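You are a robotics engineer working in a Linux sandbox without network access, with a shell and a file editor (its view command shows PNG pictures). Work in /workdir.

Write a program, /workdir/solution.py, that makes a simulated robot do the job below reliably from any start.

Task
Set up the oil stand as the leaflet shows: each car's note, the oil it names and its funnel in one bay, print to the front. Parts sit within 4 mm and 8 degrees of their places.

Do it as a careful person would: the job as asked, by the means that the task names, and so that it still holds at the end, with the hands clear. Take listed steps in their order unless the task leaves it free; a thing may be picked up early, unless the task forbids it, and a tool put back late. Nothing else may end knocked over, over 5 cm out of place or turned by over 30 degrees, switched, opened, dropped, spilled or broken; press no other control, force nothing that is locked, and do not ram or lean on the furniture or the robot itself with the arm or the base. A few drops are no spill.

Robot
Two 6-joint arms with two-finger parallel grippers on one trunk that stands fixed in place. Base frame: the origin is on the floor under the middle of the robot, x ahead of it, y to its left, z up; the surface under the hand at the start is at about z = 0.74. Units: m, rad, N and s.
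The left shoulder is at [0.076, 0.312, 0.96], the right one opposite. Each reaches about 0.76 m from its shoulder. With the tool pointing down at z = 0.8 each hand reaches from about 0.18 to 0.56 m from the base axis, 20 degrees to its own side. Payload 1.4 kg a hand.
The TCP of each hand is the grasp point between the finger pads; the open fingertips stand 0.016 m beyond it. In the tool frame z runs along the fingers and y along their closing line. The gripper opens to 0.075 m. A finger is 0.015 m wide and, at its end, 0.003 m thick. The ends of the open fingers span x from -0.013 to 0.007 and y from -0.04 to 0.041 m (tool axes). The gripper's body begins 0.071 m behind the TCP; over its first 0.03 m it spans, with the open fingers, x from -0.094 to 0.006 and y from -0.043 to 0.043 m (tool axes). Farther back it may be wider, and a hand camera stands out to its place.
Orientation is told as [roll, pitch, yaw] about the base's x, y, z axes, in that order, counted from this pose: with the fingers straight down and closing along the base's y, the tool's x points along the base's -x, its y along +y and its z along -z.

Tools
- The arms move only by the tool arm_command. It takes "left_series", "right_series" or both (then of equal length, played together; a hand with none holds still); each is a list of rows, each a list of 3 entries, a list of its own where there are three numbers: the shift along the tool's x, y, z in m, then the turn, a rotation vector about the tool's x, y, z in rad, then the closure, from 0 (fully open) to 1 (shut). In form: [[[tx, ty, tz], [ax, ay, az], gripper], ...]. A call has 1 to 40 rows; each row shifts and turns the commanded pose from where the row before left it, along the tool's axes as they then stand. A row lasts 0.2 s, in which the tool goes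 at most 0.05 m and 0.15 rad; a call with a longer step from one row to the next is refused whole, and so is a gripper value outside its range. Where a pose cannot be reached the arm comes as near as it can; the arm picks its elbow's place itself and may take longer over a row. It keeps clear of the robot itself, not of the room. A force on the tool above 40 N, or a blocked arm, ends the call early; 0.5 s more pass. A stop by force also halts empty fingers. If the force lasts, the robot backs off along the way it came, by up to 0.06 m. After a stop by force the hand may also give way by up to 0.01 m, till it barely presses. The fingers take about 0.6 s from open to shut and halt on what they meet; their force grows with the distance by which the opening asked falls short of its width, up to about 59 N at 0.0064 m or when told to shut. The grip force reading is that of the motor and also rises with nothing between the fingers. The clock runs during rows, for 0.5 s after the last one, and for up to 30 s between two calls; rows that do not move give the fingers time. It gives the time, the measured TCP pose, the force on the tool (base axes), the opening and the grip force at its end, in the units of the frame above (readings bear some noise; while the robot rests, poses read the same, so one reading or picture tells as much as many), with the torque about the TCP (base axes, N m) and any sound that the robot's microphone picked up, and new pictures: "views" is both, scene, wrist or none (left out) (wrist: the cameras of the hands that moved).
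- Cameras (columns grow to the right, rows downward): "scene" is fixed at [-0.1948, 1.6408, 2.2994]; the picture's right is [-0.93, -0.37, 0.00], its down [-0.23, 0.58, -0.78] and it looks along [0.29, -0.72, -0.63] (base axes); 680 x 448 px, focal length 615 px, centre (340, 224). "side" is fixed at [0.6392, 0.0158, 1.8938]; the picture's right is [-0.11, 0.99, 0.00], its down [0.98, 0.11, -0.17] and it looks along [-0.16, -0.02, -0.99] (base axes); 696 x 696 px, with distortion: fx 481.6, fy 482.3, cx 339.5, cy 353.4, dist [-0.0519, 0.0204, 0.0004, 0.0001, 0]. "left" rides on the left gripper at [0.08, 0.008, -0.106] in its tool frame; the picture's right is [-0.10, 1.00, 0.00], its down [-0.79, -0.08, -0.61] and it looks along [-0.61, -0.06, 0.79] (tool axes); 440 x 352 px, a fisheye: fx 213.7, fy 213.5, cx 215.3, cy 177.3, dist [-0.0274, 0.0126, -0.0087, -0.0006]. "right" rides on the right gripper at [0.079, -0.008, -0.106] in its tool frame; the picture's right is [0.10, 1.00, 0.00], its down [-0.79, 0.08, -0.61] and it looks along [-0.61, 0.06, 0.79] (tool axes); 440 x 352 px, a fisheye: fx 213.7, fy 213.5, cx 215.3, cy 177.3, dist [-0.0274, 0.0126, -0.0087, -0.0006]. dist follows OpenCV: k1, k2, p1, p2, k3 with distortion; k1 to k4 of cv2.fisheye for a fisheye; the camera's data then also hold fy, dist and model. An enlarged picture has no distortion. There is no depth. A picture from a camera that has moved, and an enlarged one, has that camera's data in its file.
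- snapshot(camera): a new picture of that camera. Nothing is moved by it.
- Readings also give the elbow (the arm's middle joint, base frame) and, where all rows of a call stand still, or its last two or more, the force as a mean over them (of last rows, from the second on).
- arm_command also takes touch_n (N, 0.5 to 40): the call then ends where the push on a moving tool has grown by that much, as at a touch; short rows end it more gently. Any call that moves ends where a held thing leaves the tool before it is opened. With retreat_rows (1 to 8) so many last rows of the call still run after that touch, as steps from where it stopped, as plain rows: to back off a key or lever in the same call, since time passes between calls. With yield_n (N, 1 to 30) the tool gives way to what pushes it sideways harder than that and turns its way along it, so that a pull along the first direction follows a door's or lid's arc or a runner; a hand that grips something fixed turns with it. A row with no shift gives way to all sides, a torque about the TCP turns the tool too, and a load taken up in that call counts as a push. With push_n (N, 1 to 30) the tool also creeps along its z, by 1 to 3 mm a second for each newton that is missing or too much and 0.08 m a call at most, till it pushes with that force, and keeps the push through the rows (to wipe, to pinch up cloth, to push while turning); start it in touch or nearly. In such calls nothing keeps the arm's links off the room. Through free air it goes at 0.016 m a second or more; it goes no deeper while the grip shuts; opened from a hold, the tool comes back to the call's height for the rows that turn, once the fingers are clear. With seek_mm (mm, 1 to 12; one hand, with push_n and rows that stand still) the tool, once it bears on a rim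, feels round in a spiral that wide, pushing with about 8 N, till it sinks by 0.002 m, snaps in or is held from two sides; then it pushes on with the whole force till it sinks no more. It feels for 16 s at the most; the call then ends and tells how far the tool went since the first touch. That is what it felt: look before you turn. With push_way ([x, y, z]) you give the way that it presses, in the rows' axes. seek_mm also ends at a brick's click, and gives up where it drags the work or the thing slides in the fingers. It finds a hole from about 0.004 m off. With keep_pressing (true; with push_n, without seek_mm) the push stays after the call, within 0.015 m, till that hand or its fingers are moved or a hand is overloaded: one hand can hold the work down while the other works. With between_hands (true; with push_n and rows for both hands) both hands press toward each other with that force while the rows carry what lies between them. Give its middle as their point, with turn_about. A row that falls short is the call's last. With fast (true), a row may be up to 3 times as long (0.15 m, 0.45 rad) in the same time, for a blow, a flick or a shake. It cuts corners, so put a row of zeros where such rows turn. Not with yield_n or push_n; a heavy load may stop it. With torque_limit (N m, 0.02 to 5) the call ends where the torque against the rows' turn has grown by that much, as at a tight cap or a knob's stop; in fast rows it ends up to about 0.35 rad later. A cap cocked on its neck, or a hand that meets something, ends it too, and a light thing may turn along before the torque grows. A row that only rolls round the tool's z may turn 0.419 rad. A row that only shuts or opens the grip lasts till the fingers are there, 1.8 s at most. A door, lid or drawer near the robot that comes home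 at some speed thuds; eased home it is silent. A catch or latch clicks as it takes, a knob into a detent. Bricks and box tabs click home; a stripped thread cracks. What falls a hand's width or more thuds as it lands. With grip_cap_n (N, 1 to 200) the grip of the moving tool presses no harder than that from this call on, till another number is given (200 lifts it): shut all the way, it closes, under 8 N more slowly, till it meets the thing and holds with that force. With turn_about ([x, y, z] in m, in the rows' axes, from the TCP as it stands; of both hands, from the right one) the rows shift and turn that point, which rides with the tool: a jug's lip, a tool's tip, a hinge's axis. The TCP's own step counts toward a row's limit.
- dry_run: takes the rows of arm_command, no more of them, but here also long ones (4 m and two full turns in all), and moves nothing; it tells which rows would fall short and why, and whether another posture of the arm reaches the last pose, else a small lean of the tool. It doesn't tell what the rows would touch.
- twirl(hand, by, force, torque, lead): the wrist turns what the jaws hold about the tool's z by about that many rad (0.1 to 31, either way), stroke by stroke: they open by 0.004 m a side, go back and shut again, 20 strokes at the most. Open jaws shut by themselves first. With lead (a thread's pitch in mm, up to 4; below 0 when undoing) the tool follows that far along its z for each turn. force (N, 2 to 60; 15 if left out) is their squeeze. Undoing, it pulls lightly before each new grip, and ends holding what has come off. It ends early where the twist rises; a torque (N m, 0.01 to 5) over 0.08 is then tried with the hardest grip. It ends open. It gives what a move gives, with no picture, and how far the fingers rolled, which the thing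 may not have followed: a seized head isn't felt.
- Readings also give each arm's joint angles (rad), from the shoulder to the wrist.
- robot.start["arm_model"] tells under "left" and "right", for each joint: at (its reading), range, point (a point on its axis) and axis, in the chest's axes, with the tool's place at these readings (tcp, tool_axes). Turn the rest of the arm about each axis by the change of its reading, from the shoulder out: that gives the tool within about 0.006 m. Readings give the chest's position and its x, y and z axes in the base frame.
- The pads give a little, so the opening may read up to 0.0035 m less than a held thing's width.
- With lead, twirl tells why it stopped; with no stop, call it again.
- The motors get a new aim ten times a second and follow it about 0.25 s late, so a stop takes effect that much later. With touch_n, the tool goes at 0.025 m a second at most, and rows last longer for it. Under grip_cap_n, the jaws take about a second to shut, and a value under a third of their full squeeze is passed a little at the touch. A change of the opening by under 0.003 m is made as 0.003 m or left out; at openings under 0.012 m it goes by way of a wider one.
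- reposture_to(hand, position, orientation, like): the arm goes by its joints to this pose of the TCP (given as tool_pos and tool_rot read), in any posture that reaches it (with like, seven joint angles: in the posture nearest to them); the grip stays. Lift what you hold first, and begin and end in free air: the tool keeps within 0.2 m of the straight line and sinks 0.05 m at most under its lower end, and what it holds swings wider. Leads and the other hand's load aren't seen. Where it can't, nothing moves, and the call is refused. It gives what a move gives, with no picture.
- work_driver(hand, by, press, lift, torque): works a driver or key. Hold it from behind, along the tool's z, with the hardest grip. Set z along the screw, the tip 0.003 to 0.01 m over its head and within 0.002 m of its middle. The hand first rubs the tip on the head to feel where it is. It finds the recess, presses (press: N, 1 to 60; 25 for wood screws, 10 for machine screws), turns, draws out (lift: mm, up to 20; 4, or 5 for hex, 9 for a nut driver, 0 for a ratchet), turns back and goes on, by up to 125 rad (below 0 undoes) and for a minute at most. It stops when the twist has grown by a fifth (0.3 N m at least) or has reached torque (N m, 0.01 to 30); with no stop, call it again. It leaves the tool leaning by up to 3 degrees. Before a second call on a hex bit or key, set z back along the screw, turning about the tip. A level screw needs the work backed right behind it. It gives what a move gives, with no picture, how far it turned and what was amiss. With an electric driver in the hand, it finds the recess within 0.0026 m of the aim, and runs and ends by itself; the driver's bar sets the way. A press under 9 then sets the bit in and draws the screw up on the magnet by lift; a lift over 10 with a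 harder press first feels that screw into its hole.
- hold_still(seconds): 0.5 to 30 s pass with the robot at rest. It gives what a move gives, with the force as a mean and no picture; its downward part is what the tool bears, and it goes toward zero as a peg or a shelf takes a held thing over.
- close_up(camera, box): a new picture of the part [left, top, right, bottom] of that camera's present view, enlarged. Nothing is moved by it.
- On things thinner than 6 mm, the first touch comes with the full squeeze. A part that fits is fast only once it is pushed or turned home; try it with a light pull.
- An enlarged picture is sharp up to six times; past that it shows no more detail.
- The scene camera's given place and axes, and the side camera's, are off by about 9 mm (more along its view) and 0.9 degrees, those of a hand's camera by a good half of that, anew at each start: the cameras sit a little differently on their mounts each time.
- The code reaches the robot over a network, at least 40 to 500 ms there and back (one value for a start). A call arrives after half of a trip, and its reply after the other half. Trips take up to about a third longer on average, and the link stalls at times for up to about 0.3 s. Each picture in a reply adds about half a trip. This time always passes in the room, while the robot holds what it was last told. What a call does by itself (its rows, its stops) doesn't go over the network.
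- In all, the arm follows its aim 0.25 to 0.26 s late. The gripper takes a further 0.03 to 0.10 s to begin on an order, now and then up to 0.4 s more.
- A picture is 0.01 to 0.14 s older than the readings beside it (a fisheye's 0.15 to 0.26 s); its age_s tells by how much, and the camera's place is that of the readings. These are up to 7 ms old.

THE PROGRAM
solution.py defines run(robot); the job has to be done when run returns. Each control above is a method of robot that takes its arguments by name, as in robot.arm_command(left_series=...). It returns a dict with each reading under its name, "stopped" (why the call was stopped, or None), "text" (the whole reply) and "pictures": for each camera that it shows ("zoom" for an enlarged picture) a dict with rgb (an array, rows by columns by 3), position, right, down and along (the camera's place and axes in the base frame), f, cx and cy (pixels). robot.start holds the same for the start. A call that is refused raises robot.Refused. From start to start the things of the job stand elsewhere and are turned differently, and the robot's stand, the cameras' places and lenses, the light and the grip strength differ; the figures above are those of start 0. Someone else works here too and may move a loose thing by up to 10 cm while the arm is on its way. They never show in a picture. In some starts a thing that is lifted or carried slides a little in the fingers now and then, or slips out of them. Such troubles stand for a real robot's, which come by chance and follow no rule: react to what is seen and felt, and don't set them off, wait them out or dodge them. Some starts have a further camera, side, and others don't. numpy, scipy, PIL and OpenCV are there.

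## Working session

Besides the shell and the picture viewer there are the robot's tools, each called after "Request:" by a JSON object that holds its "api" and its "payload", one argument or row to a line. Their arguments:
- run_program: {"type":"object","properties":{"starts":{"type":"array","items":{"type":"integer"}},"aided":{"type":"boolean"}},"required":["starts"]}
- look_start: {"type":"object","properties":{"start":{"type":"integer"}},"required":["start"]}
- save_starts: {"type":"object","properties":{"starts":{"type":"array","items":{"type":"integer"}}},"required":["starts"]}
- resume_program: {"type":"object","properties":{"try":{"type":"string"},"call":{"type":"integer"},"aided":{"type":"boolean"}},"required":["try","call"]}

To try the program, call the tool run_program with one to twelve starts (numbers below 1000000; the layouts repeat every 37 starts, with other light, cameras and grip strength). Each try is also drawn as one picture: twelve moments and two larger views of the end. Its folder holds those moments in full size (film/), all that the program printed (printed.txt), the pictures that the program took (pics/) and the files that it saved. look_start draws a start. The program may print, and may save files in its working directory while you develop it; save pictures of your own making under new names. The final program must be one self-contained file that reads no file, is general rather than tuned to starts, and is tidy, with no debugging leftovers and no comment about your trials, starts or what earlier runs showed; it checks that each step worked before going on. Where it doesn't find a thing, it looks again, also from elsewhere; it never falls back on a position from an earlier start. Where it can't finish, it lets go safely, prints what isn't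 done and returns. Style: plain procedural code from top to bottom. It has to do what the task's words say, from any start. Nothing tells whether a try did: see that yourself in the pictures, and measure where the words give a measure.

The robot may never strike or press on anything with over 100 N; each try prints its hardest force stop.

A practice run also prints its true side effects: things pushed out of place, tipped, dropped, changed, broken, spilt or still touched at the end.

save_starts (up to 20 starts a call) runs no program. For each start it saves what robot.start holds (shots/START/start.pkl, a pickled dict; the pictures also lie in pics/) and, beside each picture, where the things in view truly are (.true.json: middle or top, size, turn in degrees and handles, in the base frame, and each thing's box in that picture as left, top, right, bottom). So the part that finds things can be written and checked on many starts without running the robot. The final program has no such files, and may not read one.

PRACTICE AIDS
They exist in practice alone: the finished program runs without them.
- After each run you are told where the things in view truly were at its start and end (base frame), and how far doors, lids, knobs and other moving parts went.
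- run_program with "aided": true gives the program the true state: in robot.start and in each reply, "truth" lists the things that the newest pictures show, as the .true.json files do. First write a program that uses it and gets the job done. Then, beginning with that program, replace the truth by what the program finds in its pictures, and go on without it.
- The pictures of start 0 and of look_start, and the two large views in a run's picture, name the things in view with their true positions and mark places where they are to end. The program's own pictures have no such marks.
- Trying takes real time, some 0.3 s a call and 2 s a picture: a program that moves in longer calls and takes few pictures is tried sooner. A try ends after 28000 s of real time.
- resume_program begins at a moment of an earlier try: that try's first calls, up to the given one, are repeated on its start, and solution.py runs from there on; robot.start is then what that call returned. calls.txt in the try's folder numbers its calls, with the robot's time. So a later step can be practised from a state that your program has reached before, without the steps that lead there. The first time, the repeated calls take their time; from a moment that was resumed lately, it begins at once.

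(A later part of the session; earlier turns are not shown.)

```bash
cd /workdir && ls && wc -l p_*.py && cat mk && cat res && cat pr
```

```text
__pycache__
bak
d_a.py
d_b.py
d_base.py
d_e1.py
d_r.py
d_rr.py
d_survey.py
ex1.py
ex2.py
ex3.py
ex4.py
ex5.py
ex_base.py
fitstand.py
handview.py
kin0.py
mk
mont.py
old_grasp.py
p_calib.py
p_find.py
p_geom.py
p_grasp.py
p_job.py
p_move.py
p_plan.py
p_shapes.py
p_vision.py
piclib.py
pics
pr
res
runs
shots
solution.py
start0
t1.py
t10.py
t11.py
t12.py
t13.py
t14.py
t15.py
t16.py
t17.py
t2.py
t3.py
t4.py
t4e.py
t5.py
t6.py
t7.py
t8.py
t9.py
t9b.py
t_dev.py
t_edit.py
t_run.py
truthlib.py
v
  104 p_calib.py
  315 p_find.py
  130 p_geom.py
  289 p_grasp.py
  240 p_job.py
  172 p_move.py
  182 p_plan.py
  249 p_shapes.py
  176 p_vision.py
 1857 total
#!/bin/bash
cd /workdir
parts=$(ls -U p_geom.py p_shapes.py p_vision.py p_calib.py p_plan.py p_move.py p_find.py p_grasp.py p_job.py 2>/dev/null)
if [ "$1" = sol ]; then shift; cat $parts "$@" > solution.py; python -m py_compile solution.py
else t=$1; shift; cat $parts t_dev.py $t > t_run_$$.py; OMP_NUM_THREADS=1 OPENBLAS_NUM_THREADS=1 python t_run_$$.py "$@"; rm t_run_$$.py; fi
#!/bin/bash
echo "RESUME=('$1',$2)" > /workdir/d_rr.py; /workdir/mk sol d_base.py d_rr.py ${3:-d_r.py}
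#!/bin/bash
# pr run [grep pattern]
grep -v "^ *File\|^    \|Traceback\|^\.$\|^$\|^====" /workdir/runs/$1/printed.txt | grep -E "${2:-.}" | grep -v measuring | sed 's/  */ /g; s/\[ /[/g; s/ \]/]/g; s/\. / /g' | cut -c1-200
```

```bash
cd /workdir && cat p_geom.py p_shapes.py
```

```text
from types import SimpleNamespace

import cv2
import numpy as np
from scipy.sparse.csgraph import dijkstra
from scipy.spatial import ConvexHull
from scipy.spatial.transform import Rotation

RANDOM = np.random.default_rng(1)

# ---------------------------------------------------------------- poses

X, Y, Z = np.eye(3)
DOWN = np.diag([-1.0, 1.0, -1.0])


def vec(*values):
    return np.array(values, float)


def unit(v):
    return v / np.maximum(np.linalg.norm(v, axis=-1, keepdims=True), 1e-12)


def pose(R=np.eye(3), p=(0.0, 0.0, 0.0)):
    R, p = np.asarray(R, float), np.asarray(p, float)
    T = np.zeros(np.broadcast_shapes(R.shape[:-2], p.shape[:-1]) + (4, 4))
    T[..., :3, :3], T[..., :3, 3], T[..., 3, 3] = R, p, 1.0
    return T


def shift(p):
    return pose(p=p)


def spin(w):
    return pose(Rotation.from_rotvec(w.reshape(-1, 3)).as_matrix().reshape(w.shape + (3,)))


def turn(axis, angle):
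    return spin(np.asarray(angle, float)[..., None] * axis)


def inv(T):
    R = np.swapaxes(T[..., :3, :3], -1, -2)
    return pose(R, -(R @ T[..., :3, 3:])[..., 0])


def apply(T, points):
    return points @ np.swapaxes(T[..., :3, :3], -1, -2) + T[..., None, :3, 3]


def rotvec(T):
    return Rotation.from_matrix(T[..., :3, :3].reshape(-1, 3, 3)).as_rotvec().reshape(T.shape[:-2] + (3,))


def step(d):
    """The pose of a shift d[:3] and a rotation vector d[3:]."""
    return pose(spin(d[..., 3:])[..., :3, :3], d[..., :3])


def unstep(T):
    return np.concatenate([T[..., :3, 3], rotvec(T)], -1)


def apart(A, B):
    """Distance and angle between poses."""
    d = unstep(inv(A) @ B)
    return np.linalg.norm(d[..., :3], axis=-1), np.linalg.norm(d[..., 3:], axis=-1)


def dots(*axes):
    """Every combination of the given values, one in each row."""
    return np.stack(np.meshgrid(*[np.asarray(a, float) for a in axes], indexing="ij"), -1).reshape(-1, len(axes))


# ---------------------------------------------------------------- kinematics

SIDE = {"left": 1.0, "right": -1.0}
UPPER, FORE, FORE_BEND, WRIST = 0.264, 0.25224, 0.24017, 0.074
GRIP_POINT = vec(0.044, 0.0, 0.1663)
LOW = vec(-2.5, -0.75, 0.30, -1.535, -1.53, -2.059)
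HIGH = vec(2.5, 2.05, 3.05, 1.535, 1.53, 2.059)


def arm_root(hand):
    return vec(0.06, 0.3 * SIDE[hand], 0.96)


def joint_frames(hand, q):
    """Frames at the six joints and at the TCP. Joints: swing, three pitches, side bend, roll."""
    q = np.asarray(q, float)
    swing = shift(arm_root(hand)) @ turn(Z, q[..., 0])
    shoulder = swing @ shift(0.02 * X) @ turn(Y, q[..., 1])
    elbow = shoulder @ shift(UPPER * Z) @ turn(Y, q[..., 2] - FORE_BEND)
    pitch = elbow @ shift(FORE * Z) @ turn(Y, q[..., 3] + FORE_BEND - np.pi)
    bend = pitch @ shift(-WRIST * Z) @ turn(X, q[..., 4])
    roll = bend @ turn(Z, q[..., 5])
    return [swing, shoulder, elbow, pitch, bend, roll, roll @ pose(DOWN, DOWN @ GRIP_POINT)]


def forward(hand, q):
    return joint_frames(hand, q)[-1]


def inverse(hand, T):
    """Joint angles for tool poses, and how far (rad) they stay within the joints' ranges."""
    wrist = T[..., :3, 3] - T[..., :3, :3] @ GRIP_POINT - arm_root(hand)
    swing = np.arctan2(wrist[..., 1], wrist[..., 0])
    M = turn(Z, -swing)[..., :3, :3] @ T[..., :3, :3] @ DOWN
    pitch = np.arctan2(M[..., 0, 2], M[..., 2, 2])
    out = np.hypot(wrist[..., 0], wrist[..., 1]) - 0.02 + WRIST * np.sin(pitch)
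    up = wrist[..., 2] + WRIST * np.cos(pitch)
    cosine = (out ** 2 + up ** 2 - UPPER ** 2 - FORE ** 2) / (2 * UPPER * FORE)
    fold = np.arccos(np.clip(cosine, -1, 1))
    shoulder = np.arctan2(out, up) - np.arctan2(FORE * np.sin(fold), UPPER + FORE * np.cos(fold))
    elbow = fold + FORE_BEND
    q = np.stack([swing, shoulder, elbow, pitch - shoulder - elbow + np.pi,
                  -np.arcsin(np.clip(M[..., 1, 2], -1, 1)), np.arctan2(M[..., 1, 0], M[..., 1, 1])], -1)
    return q, np.minimum(q - LOW, HIGH - q).min(-1) - np.maximum(cosine - 1, 0)


def read_pose(reply, hand):
    return pose(Rotation.from_euler("xyz", reply[hand + "_tool_rot"]).as_matrix() @ DOWN, reply[hand + "_tool_pos"])


def read_joints(reply, hand):
    q, s = np.array(reply[hand + "_joint angles"]), SIDE[hand]
    return vec(-s * q[0], q[1], q[3], q[4], s * (q[5] - np.pi / 2), s * q[6])

# ---------------------------------------------------------------- shapes
# A shape has solids (boxes with rounded upright edges: middle, half sizes, radius), edges (point,
# tangent, way out, the two faces that meet there, the tone on the inner side) and marks (point,
# tone, weight: above zero where that tone should show, below zero where it should not).

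MM = 0.001

# A tone is the least of some ramps over a colour's redness, blueness and brightness (logarithms,
# reckoned against the bench) and a constant. It is about 0 on the bench and 1 on the thing.
RAMPS = {
    "light": [(0, 0, 2.9, 0)],
    "dark": [(0, 0, -2.9, 0)],
    "brown": [(6, 0, 0, -0.15), (0, 0, -2.5, 0.25), (-3, 0, 0, 2.9)],
    "white": [(0, 4.5, 0, -0.1), (0, 0, 2.9, 1), (5, 0, 0, 2.3)],
    "steel": [(0, 4.5, 0, -0.1), (5, 0, 0, 2.3)],
    "green": [(-3.3, -3.3, 0, 0), (-6, 0, 0, 0)],
    "blue": [(-1.7, 1.7, 0, -0.6)],
    "orange": [(0, -5, 0, 0), (8, 0, 3.2, -0.2), (9, 0, 0, 0), (0, 0, 0, 1.6)],
    "vivid": [(3.3, -3.3, 1.65, -0.65), (0, 0, 0, 1.6)],
    "red": [(2.5, 0, 0, -1.3), (0, 2, 0, 1.6)],
    "grey": [(0, 0, -2.2, 0.1), (-6, 0, 0, 1.6), (5, 0, 0, 1.7)],
    "slate": [(0, 5.5, 0, 0.1), (0, 0, -2, 0.1), (5, 0, 0, 1.7)],
    "black": [(0, 0, -1.2, -0.3), (-5, 0, 0, 2)],
}
TONES = list(RAMPS)


def solid(x, y, z0, z1, hx, hy, radius=0.0):
    return vec(x, y, (z0 + z1) / 2, hx, hy, (z1 - z0) / 2, radius) * MM


def ring(hx, hy, radius, nx, ny, arc):
    """Corners of a rounded rectangle, anticlockwise."""
    points = []
    for k, count in enumerate((nx, ny, nx, ny)):
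        signs = vec(*((1, 1), (-1, 1), (-1, -1), (1, -1), (1, 1))[k:k + 2])
        angles = (k + np.linspace(0, 1, arc + 1)) * np.pi / 2
        first, second = signs * (hx - radius, hy - radius)
        bend = first + radius * np.c_[np.cos(angles), np.sin(angles)]
        points += [bend[:-1], bend[-1] + np.arange(count)[:, None] / max(count, 1) * (second - first)]
    return np.vstack(points)


def loft(sections, tone, at=(0, 0), pitch=5.0, arc=6):
    """Edges of a closed body through sections (z, half x, half y, corner radius), in mm."""
    sections = vec(*sections)
    nx, ny = np.ceil(2 * (sections[:, 1:3] - sections[:, 3:]).max(0) / pitch).astype(int)
    levels = [a + (b - a) * t for a, b in zip(sections, sections[1:])
              for t in np.linspace(0, 1, int(np.ceil((b[0] - a[0]) / pitch)), endpoint=False)] + [sections[-1]]
    V = np.array([np.insert(ring(*s[1:], nx, ny, arc) + at, 2, s[0], axis=1) for s in levels]) * MM
    W = np.roll(V, -1, 1)
    N = unit(np.cross(W[1:] - V[:-1], V[1:] - W[:-1]))
    lid = np.broadcast_to(Z, N[:1].shape)
    rows = []
    for a, b, n, m in ((V[:-1], V[1:], N, np.roll(N, 1, 1)),
                       (V, W, np.concatenate([-lid, N]), np.concatenate([N, lid]))):
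        for front, back in ((n, m), (m, n)):
            rows.append(np.concatenate([(a + b) / 2, unit(b - a), n + m, front, back], -1).reshape(-1, 15))
    rows = np.vstack(rows)
    rows = rows[(rows[:, 9:12] * rows[:, 12:15]).sum(1) < 0.9999]
    return np.insert(rows, 15, TONES.index(tone), axis=1)


def outline(x, y, z, hx, hy, radius, tone, pitch=5.0):
    """Edges of a rounded rectangle drawn on a face that looks up, in mm."""
    nx, ny = np.ceil(2 * vec(hx - radius, hy - radius) / pitch).astype(int)
    V = np.insert(ring(hx, hy, radius, nx, ny, int(np.ceil(radius / 2.5))) + (x, y), 2, z, axis=1) * MM
    W = np.roll(V, -1, 0)
    D = unit(W - V)
    return np.c_[(V + W) / 2, D, np.cross(D, Z), np.tile(vec(0, 0, 1, 0, 0, 0, TONES.index(tone)), (len(V), 1))]


def moved(edges, T):
    out = edges.copy()
    out[:, :15] = (edges[:, :15].reshape(-1, 5, 3) @ T[:3, :3].T).reshape(-1, 15)
    out[:, :3] += T[:3, 3]
    return out


def disc(z, radius):
    return z, radius, radius, radius


def hoop(z, hx, hy, radius, pitch=16.0):
    """Points round a rounded rectangle at a height."""
    nx, ny = np.ceil(2 * vec(hx - radius, hy - radius) / pitch).astype(int)
    return np.insert(ring(hx, hy, radius, nx, ny, int(np.ceil(1.6 * radius / pitch))), 2, z, axis=1)


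def marks(tone, weight, *points):
    points = np.vstack(points) * MM
    return np.c_[points, np.tile(vec(TONES.index(tone), weight / len(points)), (len(points), 1))]


def shape(solids, edges, tints):
    skin = [hoop(z, *s[[3, 4, 6]], 0.01) + (*s[:2], 0)
            for s in solids for z in s[2] + np.linspace(-1, 1, 2 + int(s[5] / 0.008)) * s[5]]
    return {"solids": np.array(solids), "edges": np.vstack(edges), "marks": np.vstack(tints), "skin": np.vstack(skin)}


# The stand's frame is the frame of the whole job. It lies on the bench under the middle of the
# stand's plate, x points to the back. Every part's own frame is parallel to it once the part is set.
BAY = {"orange": 78.0, "blue": 0.0, "green": -78.0}
PLATE, SLOT_X, POCKET_X, RAIL_X, POST_Y, POST_TOP = 10.4, -60.5, -10.5, 49.5, 123.0, 108.4


def stand_shape():
    solids = [solid(0, 0, 0, PLATE, 82.3, 132, 6), solid(SLOT_X, 0, 0, 20.9, 9, 117),
              solid(POCKET_X, 0, 0, 27.7, 28.8, 117), solid(RAIL_X, 0, 0, 16, 31.3, 117)]
    edges = [loft([(0, 82.3, 132, 6), (PLATE, 82.3, 132, 6)], "dark", pitch=7),
             outline(SLOT_X, 0, 20.9, 8.85, 116.7, 2, "light", 9),
             outline(POCKET_X, 0, 27.7, 28.8, 116.7, 2, "light", 7),
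             outline(RAIL_X, 0, 16, 31, 116.7, 2, "light", 9), outline(RAIL_X, 0, 16, 26.15, 104.3, 0, "dark", 7)]
    for y in BAY.values():
        edges += [outline(SLOT_X, y, 20.9, 1.75, 35, 0, "dark", 7), outline(POCKET_X, y, 27.7, 22.5, 30.5, 0, "dark"),
                  outline(-76.5, y, PLATE, 5.6, 31, 0, "light", 4)]
    for side in (-1, 1):
        y = side * POST_Y
        solids += [solid(RAIL_X, y, 0, POST_TOP, 7, 7, 7), solid(RAIL_X, y, 0, 125.4, 4, 4, 4)]
        edges += [outline(RAIL_X, y, POST_TOP, 7, 7, 7, "white"), outline(-75.5, side * 124, 11.4, 6, 6, 6, "light")]
    inside = np.vstack([hoop(10, 79, 129, 6), hoop(10, 74, 124, 6), hoop(10, 60, 110, 6, 30)])
    tints = [marks("brown", 1, inside[(inside[:, 0] > -68) | (np.abs(np.abs(inside[:, 1]) - 39) < 7)]),
             marks("brown", -1, hoop(3, 87, 137, 9), hoop(0, 94, 144, 14, 24), hoop(0, 108, 158, 20, 30))]
    return {**shape(solids, edges, tints), "hides_itself": True}


def tray_shape():
    tints = [marks("steel", 1, hoop(9, 13, 92, 0, 14)), marks("steel", -1, hoop(9, 33, 112, 0, 20), hoop(9, 9, 124, 0, 250))]
    edges = [outline(0, 0, 18, 24.3, 102.3, 6, "steel"), outline(0, 0, 18, 21.6, 99.6, 4, "dark")]
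    return shape([solid(0, 0, 0, 18, 24.5, 102.5, 6)], edges, tints)


def rail_shape():
    holes = [(y, 10.45) for y in BAY.values()] + [(y, 4.6) for y in (-POST_Y, POST_Y)]
    edges = [outline(0, 0, 12, 20, 133, 5.6, "white")] + [outline(0, y, 12, r, r, r, "dark") for y, r in holes]
    tints = [marks("white", 1, hoop(12, 15, 128, 0, 16)), marks("white", -0.7, hoop(6, 30, 143, 0, 24)),
             marks("white", -0.3, *[hoop(12, 4, 4, 0) + (0, y, 0) for y in BAY.values()])]
    return shape([solid(0, 0, 0, 12, 20, 133, 5.6)], edges, tints)


FUNNEL = [disc(0, 4.25), disc(86, 9.65), disc(139, 25.15), disc(142, 27.6)]
TAB = dots(np.linspace(-11.2, 11.2, 9), (-31.5, -34, -36.5), [141]) * MM


def funnel_shape(tone):
    """Its frame lies in the tip, z points to the mouth, the tab to -y."""
    def hoops(heights, grow, pitch):
        return [hoop(*disc(z, np.interp(z, *vec(*FUNNEL).T[:2]) + grow), pitch) for z in heights]
    solids = [solid(0, 0, low, *disc(high, r)) for low, high, r in
              ((0, 40, 6.5), (40, 88, 10), (88, 106, 15), (106, 124, 21), (124, 142, 28))]
    tints = [marks(tone, 1, *hoops((6, 25, 45, 65, 85), -4, 30), *hoops((105, 122, 137), -5, 16)),
             marks(tone, -1, *hoops((5, 35, 65, 90, 115, 138), 9, 30), [(0, 0, -10)] * 3, hoop(*disc(156, 20), 30))]
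    tab = loft([(140.2, 7, 7, 2), (142, 7, 7, 2)], tone, (0, -31.1), 1.5, 2)
    cone, lip = (loft(sections, tone, pitch=4, arc=8) for sections in (FUNNEL[:3], [disc(139, 26.7), FUNNEL[3]]))
    edges = [cone[cone[:, 2] < 0.138], lip[lip[:, 2] > 0.141], tab[tab[:, 1] < -0.029]]
    return shape(solids + [solid(0, -32, 139, 142, 7, 6)], edges, tints)


def bottle_shape(tone, cap):
    """Its label looks to -x."""
    body = loft([(0, 17.5, 25.5, 10), (3.5, 21, 29, 12.5), (100, 21, 29, 12.5), (105, 20.1, 28, 11.5), disc(119.5, 10.5)], tone)
    body = body[((body[:, 9:12] * body[:, 12:15]).sum(1) > 0.3) & (body[:, 2] < 0.117) | (body[:, 2] < 1e-4)]
    solids = [solid(0, 0, 0, 106, 21, 29, 12), solid(0, 0, 106, 114, 17, 22, 12), solid(0, 0, 114, 146, 15, 15, 15)]
    tints = [marks(tone, 0.5, *[hoop(z, 16, 24, 10, 20) for z in (9, 22, 100)]),
             marks(cap, 0.5, hoop(*disc(133, 10)), hoop(*disc(142, 10))),
             marks(cap, -0.5, *[hoop(z, 29, 37, 18, 30) for z in (2, 50, 100)]), marks(cap, -0.5, hoop(*disc(146, 24)))]
    shoulder = outline(0, 0, 105, 20.1, 28, 11.5, "light", 4)
    shoulder[:, 9:12] = shoulder[:, 6:9]
    label = [outline(62.7, 0, 21, 32.2, half, 0, "brown", 7) for half in (19.5, 23.4)] + [outline(84, 0, 21, 9.2, 9.2, 9.2, "light")]
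    label = moved(np.vstack(label), turn(Y, -np.pi / 2))
    edges = [body, shoulder, label, loft([disc(128.5, 14.9), disc(145.3, 14.9)], cap, pitch=4)]
    return {**shape(solids, edges, tints), "print": dots([-21], np.linspace(-13, 13, 5), np.linspace(36, 86, 8)) * MM}


def note_shape(tone):
    """Its print looks to -x. That face shows the note's colour only at its head and foot."""
    top = np.linspace(-30, 30, 9)
    body = loft([(0, 1, 34, 0), (48, 1, 34, 0)], tone, pitch=2, arc=0)
    field = moved(outline(27.3, 0, 1, 13.8, 30, 0, tone, 3), turn(Y, -np.pi / 2))
    field[:, 6:9] *= -1
    edges = [body[np.abs(body[:, 2] - 0.024) > 0.012], field[np.abs(field[:, 4]) > 0.5]]
    tints = [marks(tone, 0.6, dots([0], top, [46])), marks(tone, 0.4, dots([0], top[::2], (3, 9))),
             marks(tone, -1, dots((-7, 7), top[::2], (-8, 56)), dots([0], (-43, 43), (2, 24, 46)))]
    return {**shape([solid(0, 0, 0, 48, 1, 34)], edges, tints), "print": dots([-1], top * 0.8, (21, 25, 29, 33)) * MM}


def rack_shape():
    tints = [marks("slate", 1, hoop(12, 49, 37, 0, 12)), marks("slate", -1, hoop(3, 64, 52, 0, 16))]
    return shape([solid(0, 0, 0, 14, 54, 42, 4)], [loft([(0, 54, 42, 4), (14, 54, 42, 4)], "dark")], tints)


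def neighbours():
    """Room to be kept out of: the bench, the two leaflets, the viscosity rig and the shelf."""
    def leaflet(x, y):
        return [(shift(vec(x, y, 0) * MM) @ turn(Y, 0.5), np.array([solid(25, 0, 0, 305, 25, 218)])),
                (np.eye(4), np.array([solid(x + 100, y, 0, 8, 100, 218)]))]
    rig = [solid(-185, -600, 0, 86, 85, 240), solid(-42, -412, 0, 57, 62, 61), solid(-130, -800, 0, 180, 160, 290)]
    shelf = shift(vec(-45, 435, 0) * MM) @ turn(Z, -0.285), np.array([solid(200, 400, -700, 1000, 215, 400)])
    return [(np.eye(4), np.array([solid(0, 0, -50, 0, 900, 1200)])), (np.eye(4), np.array(rig)), shelf,
            *leaflet(198, -10), *leaflet(132, -657)]


# ---------------------------------------------------------------- the hand

# Sections of a finger in the tool's frame: z, back edge, thickness, gap of the back edge off the pad.
FINGER = vec((13.7, -5.3, 2.54, 0), (6.7, -11, 3.92, 0.05), (-1.3, -18.05, 5.34, 0.22), (-11.3, -27.15, 7.02, 0.76),
             (-23.3, -37.9, 11.74, 1.5), (-35.3, -49.1, 16.91, 2.28), (-45.3, -66, 21, 2), (-50, -94, 26, 2),
             (-66, -94, 26, 2)) * MM
FINGER_FRONT, FINGER_TIP, OPENING = 0.0074, 0.016, 0.075


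def finger_sections(heights):
    return np.array([np.interp(-heights, -FINGER[:, 0], column) for column in FINGER.T[1:]])


def finger_shape(width):
    """The outlines of the fingers as the hand's camera sees them."""
    z = np.linspace(0.013, -0.035, 25)
    back, thick, gap = finger_sections(z)
    edges, tints = [], []
    for side in (-1, 1):
        for x, y, way in ((FINGER_FRONT + 0 * z, thick, side * Y), (back, gap, -side * Y)):
            V = np.c_[x, side * (width / 2 + y), z]
            edges.append(np.c_[(V[1:] + V[:-1]) / 2, unit(V[1:] - V[:-1]),
                               np.tile([*way, *X, 0, 0, 0, TONES.index("black")], (len(z) - 1, 1))])
            tints += [marks("black", 0.2, (V[3::2] - 0.0015 * way) / MM), marks("black", -0.2, (V[::2] + 0.003 * way) / MM)]
        tints += [marks("black", weight, [(1, side * (width / 2 + 0.001) / MM, z)]) for weight, z in ((0.1, 12), (-0.1, 22))]
    return {"edges": np.vstack(edges), "marks": np.vstack(tints)}


def hand_hulls(width):
    """Sets of points whose convex hulls cover the hand."""
    z = np.r_[FINGER_TIP, FINGER[:, 0]]
    back, thick, _ = finger_sections(z)
    hulls = [np.array([(x, side * (width / 2 + y), z[j]) for j in (i, i + 1)
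                       for x in (FINGER_FRONT, back[j]) for y in (0, thick[j])])
             for side in (-1, 1) for i in range(len(z) - 1)]
    return hulls + [dots((-0.094, -0.04, 0.01), np.linspace(-0.05, 0.05, 5), (-0.06, -0.1, -0.14))]


def hand_balls(width):
    """Balls (middle, radius) that fill the hand. They are a little larger the farther back they lie."""
    z = vec(14.7, 10, 5, 0, -6, -13, -21, -31, -43, -56) * MM
    balls = [(x, side * (width + thick) / 2, height, thick / 2 + 0.05 * (FINGER_TIP - height))
             for height, back, thick, _ in zip(z, *finger_sections(z)) for side in (-1, 1)
             for x in np.linspace(back + thick / 2, FINGER_FRONT - thick / 2, 5)]
    body = np.vstack([dots(np.linspace(-80, -8, 4), (-14, 14), [-82], [22]), dots(np.linspace(-88, 0, 8), (-36, 36), (-76, -93), [9])])
    rest = vec((-44, 0, -105, 36), (-44, 0, -135, 36), (0, 0, -112, 22), (28, 0, -120, 22), (55, 0, -122, 24), (82, 0, -112, 30))
    return np.vstack([balls, body * MM, rest * MM])
```

```bash
cd /workdir && cat p_vision.py p_calib.py
```

```text
# ---------------------------------------------------------------- pictures

TONE_TABLE = np.array([(ramps * 4)[:4] for ramps in RAMPS.values()], np.float32)


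def to_pixels(pic, v):
    """Pixels of points given in a hand camera's frame."""
    r = np.maximum(np.hypot(v[..., 0], v[..., 1]), 1e-9)
    angle = np.arctan2(r, v[..., 2])
    a, k = np.minimum(angle, 1.3) ** 2, pic.dist
    scale = angle * (1 + a * (k[0] + a * (k[1] + a * (k[2] + a * k[3])))) / r
    return np.stack([v[..., i] * scale * pic.focal[i] + pic.centre[i] for i in (0, 1)], -1)


def project(pic, points):
    return to_pixels(pic, (points - pic.T[:3, 3]) @ pic.T[:3, :3])


def sample(image, uv):
    flat = uv.reshape(-1, uv.shape[-2], 2).astype(np.float32)
    parts = [cv2.remap(image, flat[i:i + 30000], None, cv2.INTER_LINEAR) for i in range(0, len(flat), 30000)]
    return np.concatenate(parts).reshape(uv.shape[:-1] + image.shape[2:]).astype(np.float32)


def tone_of(pic, colours, tones):
    """How much each colour is of the tone beside it."""
    r, g, b = np.moveaxis(np.log(colours / pic.bench + 0.05), -1, 0)
    return np.minimum.reduce([(r - g) * ramp[..., 0] + (b - g) * ramp[..., 1] + g * ramp[..., 2] + ramp[..., 3]
                              for ramp in np.moveaxis(TONE_TABLE[tones.astype(int)], -2, 0)])


def new_picture(raw):
    """A picture with its lens. Its `free` pixels are those that show the room."""
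    rgb = cv2.GaussianBlur(np.asarray(raw["rgb"], np.uint8), (0, 0), 0.7)
    pic = SimpleNamespace(rgb=rgb, dist=[float(k) for k in raw["dist"]], focal=(raw["f"], raw["fy"]),
                          centre=(raw["cx"] - 0.5, raw["cy"] - 0.5), free=np.zeros(rgb.shape[:2], np.uint8))
    v, u = np.indices(pic.free.shape)
    pic.free[2:-2, 2:-2] = (np.hypot(u - raw["cx"], v - raw["cy"]) < 1.04 * raw["f"])[2:-2, 2:-2]
    return pic


def blot(pic, hulls, brush=7):
    """The picture without what these hulls of points cover."""
    cover = np.zeros_like(pic.free)
    for points in hulls:
        cv2.fillConvexPoly(cover, cv2.convexHull(np.round(project(pic, points)).astype(np.int32)), 1)
    return SimpleNamespace(**{**vars(pic), "free": pic.free * (1 - cv2.dilate(cover, np.ones((brush, brush), np.uint8)))})


def blocked(points, eye, bodies, grow=0.0):
    """Which points lie, seen from the eye, behind one of the bodies (pairs of pose and solids)."""
    hidden = np.zeros(len(points), bool)
    for T, solids in bodies:
        p, e = apply(inv(T), points), apply(inv(T), eye.reshape(-1, 3))
        ray = unit(e - p) + 1e-12
        start = (p + 0.002 * ray)[:, None] - solids[:, :3]
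        half = solids[:, 3:6] + grow
        a, b = (-half - start) / ray[:, None], (half - start) / ray[:, None]
        enter, leave = np.minimum(a, b).max(-1), np.maximum(a, b).min(-1)
        hidden |= ((leave > np.maximum(enter, 0)) & (enter < np.linalg.norm(e - p, axis=1)[:, None])).any(1)
    return hidden


def likeness(pics, tints, poses, others=(), least_share=1.0):
    """For each pose, how well the marks agree with the pictures: up to 1, about 0 for no such thing.

    Marks that no picture shows count as undecided, as far as fewer than the least share of them are shown.
    The other bodies hide in all poses what they hide in the first."""
    scores, weights = [], tints[:, 4]
    for some in np.array_split(poses, 1 + len(poses) * len(tints) // 100000):
        points, (total, seen) = apply(some, tints[:, :3]).astype(np.float32), np.zeros((2, len(some), len(tints)))
        for pic in pics:
            uv = project(pic, points)
            free = sample(pic.free, uv) * ~blocked(points[0], pic.T[:3, 3], others)
            total = total + free * (np.clip(tone_of(pic, sample(pic.rgb, uv), tints[:, 3]), 0, 1) - 0.5)
            seen = seen + free
        needed = np.maximum(seen, np.clip(len(pics), 1, 2))
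        scores.append((total / needed) @ weights / np.maximum((seen / needed) @ np.abs(weights) / np.abs(weights).sum(), least_share))
    return np.concatenate(scores)


def evidence(pics, points, tones, others):
    """How much each point looks like each tone, from -0.5 to 0.5. Glare spoils some views, so the best two count more."""
    votes, seen = [], 0
    for pic in pics:
        uv = project(pic, points)
        free = sample(pic.free, uv) > 0
        free[free] = ~blocked(points[free], pic.T[:3, 3], others)
        votes.append(free * (np.clip(tone_of(pic, sample(pic.rgb, uv), tones[:, None, None]), 0, 1) - 0.5))
        seen = seen + free
    return (sum(votes) / np.maximum(seen, 2) + np.sort(votes, axis=0)[-2:].mean(0)) / 2


def home_in(pics, tints, T, spread, about=None, count=300, others=()):
    """The pose near T, within about `spread` in the frame `about`, where the marks agree best."""
    about = T if about is None else about
    own, mean, root = inv(about) @ T, np.zeros(6), np.eye(6)
    for _ in range(7):
        x = np.vstack([mean, mean + RANDOM.normal(size=(count, 6)) @ root])
        score = likeness(pics, tints, about @ step(x * spread) @ own, others) - 0.01 * (x ** 2).sum(1)
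        best = x[np.argsort(-score)[:24]]
        mean, root = best.mean(0), np.linalg.cholesky(1.3 * np.cov(best.T) + 1e-4 * np.eye(6)).T
    return about @ step(mean * spread) @ own


def seen_edges(pic, form, T, others):
    """The edges of a shape that a picture should show: points, pixels, outward normals, tones."""
    eye = pic.T[:3, 3]
    E = form["edges"]
    view = unit(apply(inv(T), eye[None]) - E[:, :3])
    front, back = (E[:, 9:12] * view).sum(1), (E[:, 12:15] * view).sum(1)
    E = moved(E[(front > 0.2 * (back == 0)) & (back <= 0)], T)
    plane = np.cross(E[:, 3:6], unit(eye - E[:, :3]))
    uv = project(pic, E[:, :3])
    keep = np.linalg.norm(plane, axis=1) > 0.45
    if keep.any():
        keep &= sample(pic.free, uv[None])[0] > 0
    keep[keep] = ~blocked(E[keep, :3], eye, others, 0.0015)
    if form.get("hides_itself"):
        keep[keep] = ~blocked(E[keep, :3], eye, [(T, form["solids"])], -0.0005)
    E, plane, uv = E[keep], plane[keep], uv[keep]
    normal = unit(project(pic, E[:, :3] + 1e-4 * E[:, 3:6]) - uv)[:, ::-1] * (1, -1)
    outward = plane * np.sign((plane * E[:, 6:9]).sum(1))[:, None]
    normal *= np.sign(((project(pic, E[:, :3] + 1e-4 * outward) - uv) * normal).sum(1))[:, None]
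    return E[:, :3], uv, normal, E[:, 15]


def find_edges(pic, uv, normal, tones, reach):
    """Along each normal: how far off the likeliest edge of the right colour is, and how clear it is."""
    t = np.arange(-reach - 2.0, reach + 2.1, 0.5 if reach < 6 else 1.0)
    gap = int(round(1 / (t[1] - t[0])))
    line = uv[:, None] + t[:, None] * normal[:, None]
    side = (normal[:, ::-1] * (1, -1))[:, None]
    colour = sum(sample(pic.rgb, line + s * side) for s in (-1, 0, 1)) / 3
    tone = tone_of(pic, colour, tones[:, None])
    middle = slice(2 * gap, -2 * gap)
    slope = np.linalg.norm(colour[:, 3 * gap:-gap] - colour[:, gap:-3 * gap], axis=-1)
    clear = np.clip(tone[:, :-4 * gap] - tone[:, 4 * gap:], 0, 1) * np.clip((slope - 3) / 12, 0, 1)
    clear *= sample(pic.free, line[:, middle])
    clear[:, 1:-1] *= (slope[:, 1:-1] >= slope[:, 2:]) & (slope[:, 1:-1] >= slope[:, :-2])
    t = t[middle]
    k = 1 + (clear * np.exp(-(t / reach) ** 2))[:, 1:-1].argmax(1)
    rows = np.arange(len(k))
    a, b, c = slope[rows, k - 1], slope[rows, k], slope[rows, k + 1]
    return t[k] + np.clip(0.5 * (a - c) / np.minimum(a - 2 * b + c, -1e-6), -1, 1) / gap, clear[rows, k]


def fit(pics, form, T, spread, about=None, others=(), reaches=(6, 4, 3, 2, 2)):
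    """Lay a shape's edges on those in the pictures. It may move by about `spread` in the frame `about`.

    Gives the pose, the share of its edges that were met, their number, and the information matrix."""
    about = T if about is None else about
    own, x = inv(about) @ T, np.zeros(6)
    for reach in reaches:
        frame, found = about @ step(x * spread), []
        for pic in pics:
            points, uv, normal, tones = seen_edges(pic, form, frame @ own, others)
            if len(points):
                offset, clear = find_edges(pic, uv, normal, tones, reach)
                found.append((pic, apply(inv(frame), points), uv + offset[:, None] * normal, normal, clear))
        if sum(len(f[1]) for f in found) < 8:
            return SimpleNamespace(T=T, met=0.0, count=0, info=np.zeros((6, 6)))
        clear = np.concatenate([f[4] for f in found])
        for width in (1.0, 0.7, 0.5):
            trials = about @ step((x + np.vstack([np.zeros(6), 1e-3 * np.eye(6)])) * spread)
            miss = np.hstack([((project(pic, apply(trials, points)) - goal) * normal).sum(-1)
                              for pic, points, goal, normal, _ in found])
            J = (miss[1:] - miss[0]).T * 1e3
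            weight = clear / (1 + (miss[0] / (width * max(reach - 0.7, 1))) ** 2) ** 2
            weight *= min(1, 80 / max(weight.sum(), 1)) / (0.3 * reach) ** 2
            H = J.T @ (J * weight[:, None])
            x -= np.linalg.solve(H + np.eye(6), J.T @ (weight * miss[0]) + x)
    met = np.minimum(2 * clear, 1) * np.exp(-(miss[0] / 1.2) ** 2)
    return SimpleNamespace(T=about @ step(x * spread) @ own, met=met.mean(), count=len(met), info=H / np.outer(spread, spread))


# ---------------------------------------------------------------- where the hands truly are
# The joint readings are off by some degrees. Every picture of the stand tells where the hand truly
# was, and a model of the arm (place of its base, joint offsets, slack at the tool) is fitted to that.

AHEAD = vec(0.48, 0.0, 0.74)
MODEL_SPREAD = vec(0.08, 0.1, 0.01, 0.005, 0.005, 0.05, 0.02, 0.02, 0.02, 0.055, 0.045, 0.035,
                   0.0007, 0.0007, 0.0007, 0.005, 0.005, 0.005)
MODEL_SLACK = vec(0.0007, 0.0007, 0.0007, 0.003, 0.003, 0.003)
STAND, BENCH_SPOTS = stand_shape(), dots(np.arange(-0.26, 0.17, 0.01), np.arange(-0.3, 0.3, 0.01), [0])


def new_arm(start, hand):
    raw = start["pictures"][hand]
    U, _, V = np.linalg.svd(np.c_[raw["right"], raw["down"], raw["along"]])
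    aim = read_pose(start, hand)
    return SimpleNamespace(hand=hand, aim=aim, q=read_joints(start, hand), closure=0.0, width=start[hand + "_gripper_width"],
                           mount=inv(aim) @ pose(U @ V, raw["position"]), mounts=[], model=np.zeros(18), sightings=[],
                           bias=np.eye(4), sag=np.zeros(6), held=None)


def base_of(model):
    return step(model[..., :6]) @ shift(-AHEAD)


def modelled(hand, model, q):
    return base_of(model) @ forward(hand, q + model[..., 6:12]) @ step(model[..., 12:])


def tool_at(arm, q):
    """The tool's true pose at these joint readings."""
    return arm.bias @ modelled(arm.hand, arm.model, q)


def joints_for(arm, T):
    """The readings at which the tool is truly at T, and how far they stay within the joints' ranges."""
    q, room = inverse(arm.hand, inv(arm.bias @ base_of(arm.model)) @ T @ inv(step(arm.model[12:])))
    q = q - arm.model[6:12]
    return q, np.minimum(room, np.minimum(q - LOW, HIGH - q).min(-1))


def refit_model(arm):
    q, seen, root = (np.array(column) for column in zip(*arm.sightings))
    x = arm.model / MODEL_SPREAD
    for width in (30, 10, 5, 4):
        models = (x + np.vstack([np.zeros(18), 1e-3 * np.eye(18)])) * MODEL_SPREAD
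        miss = (root @ unstep(inv(seen) @ modelled(arm.hand, models[:, None], q))[..., None])[..., 0]
        miss = (miss / np.sqrt(1 + (miss[0] ** 2).sum(1) / width ** 2)[:, None]).reshape(19, -1)
        J = (miss[1:] - miss[0]).T * 1e3
        x -= np.linalg.solve(J.T @ J + np.eye(18), J.T @ miss[0] + x)
    arm.model = x * MODEL_SPREAD


def place_picture(arm, pic, tool):
    """Give a picture the tool's pose, and read the bench's colour from it."""
    pic.tool, pic.T = tool, tool @ arm.mount
    uv = project(pic, BENCH_SPOTS[(np.abs(BENCH_SPOTS[:, :2]) > (0.09, 0.14)).any(1)])[None]
    colours = sample(pic.rgb, uv)[sample(pic.free, uv) > 0]
    if len(colours) > 30:
        arm.bench = np.maximum(np.median(colours, 0), 10)
    pic.bench = arm.bench


def fit_mount(arm, pic):
    """Correct the camera's place on the hand by the outlines of the fingers."""
    form, spread = finger_shape(arm.width), vec(0.006, 0.006, 0.006, 0.008, 0.008, 0.008)
    T = pic.tool
    if not arm.mounts:
        T = home_in([pic], form["marks"], T, spread * vec(1, 1, 1, 0, 0, 0), pic.T, 600)
    found = fit([pic], form, T, spread, T @ inv(pic.tool) @ pic.T, reaches=(5, 4, 3, 2, 2, 2))
    if found.met > 0.6:
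        arm.mounts.append(inv(found.T) @ pic.T)
        mount = arm.mount @ step(unstep(inv(arm.mount) @ np.array(arm.mounts)).mean(0))
        arm.sightings = [(q, seen @ arm.mount @ inv(mount), root) for q, seen, root in arm.sightings]
        arm.mount = mount


def sight_stand(arm, pic, others):
    """Find the stand in a picture, and let the arm's model learn from it."""
    def trial(T, spread, reaches):
        found = fit([pic], STAND, T, spread, pic.tool, others, reaches)
        return found if found.count > 40 else SimpleNamespace(met=0.0)
    near, far = vec(0.004, 0.004, 0.004, 0.02, 0.02, 0.02), vec(0.012, 0.012, 0.012, 0.06, 0.06, 0.06)
    wide = vec(0.06, 0.08, 0.01, 0.04, 0.04, 0.1) / (1 + min(len(arm.sightings), 4))
    found = trial(np.eye(4), near, (6, 4, 3, 2, 2))
    for _ in range(2 if arm.sightings else 5):
        if found.met < 0.58 and (found.met < 0.45 or len(arm.sightings) < 4):
            T = home_in([pic], STAND["marks"], np.eye(4), wide, count=1000)
            found = max(found, trial(T, far, (8, 6, 5, 4, 3, 3, 2, 2)), key=lambda f: f.met)
    pic.met = found.met
    if found.met > 0.42:
        pic.seen = inv(found.T) @ pic.T
        pic.info = np.linalg.inv(np.linalg.inv(found.info + 1e-3 * np.eye(6)) + np.diag(MODEL_SLACK ** 2))
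        arm.sightings.append((pic.q, pic.seen @ inv(arm.mount), np.linalg.cholesky(pic.info).T))
        refit_model(arm)


def best_tool(arm, pic):
    """Where the tool was for a picture, by the arm's model and the stand in that picture together."""
    tool = modelled(arm.hand, arm.model, pic.q)
    if pic.seen is None:
        return tool
    return tool @ step(MODEL_SLACK ** 2 * (pic.info @ unstep(inv(tool) @ pic.seen @ inv(arm.mount))))
```

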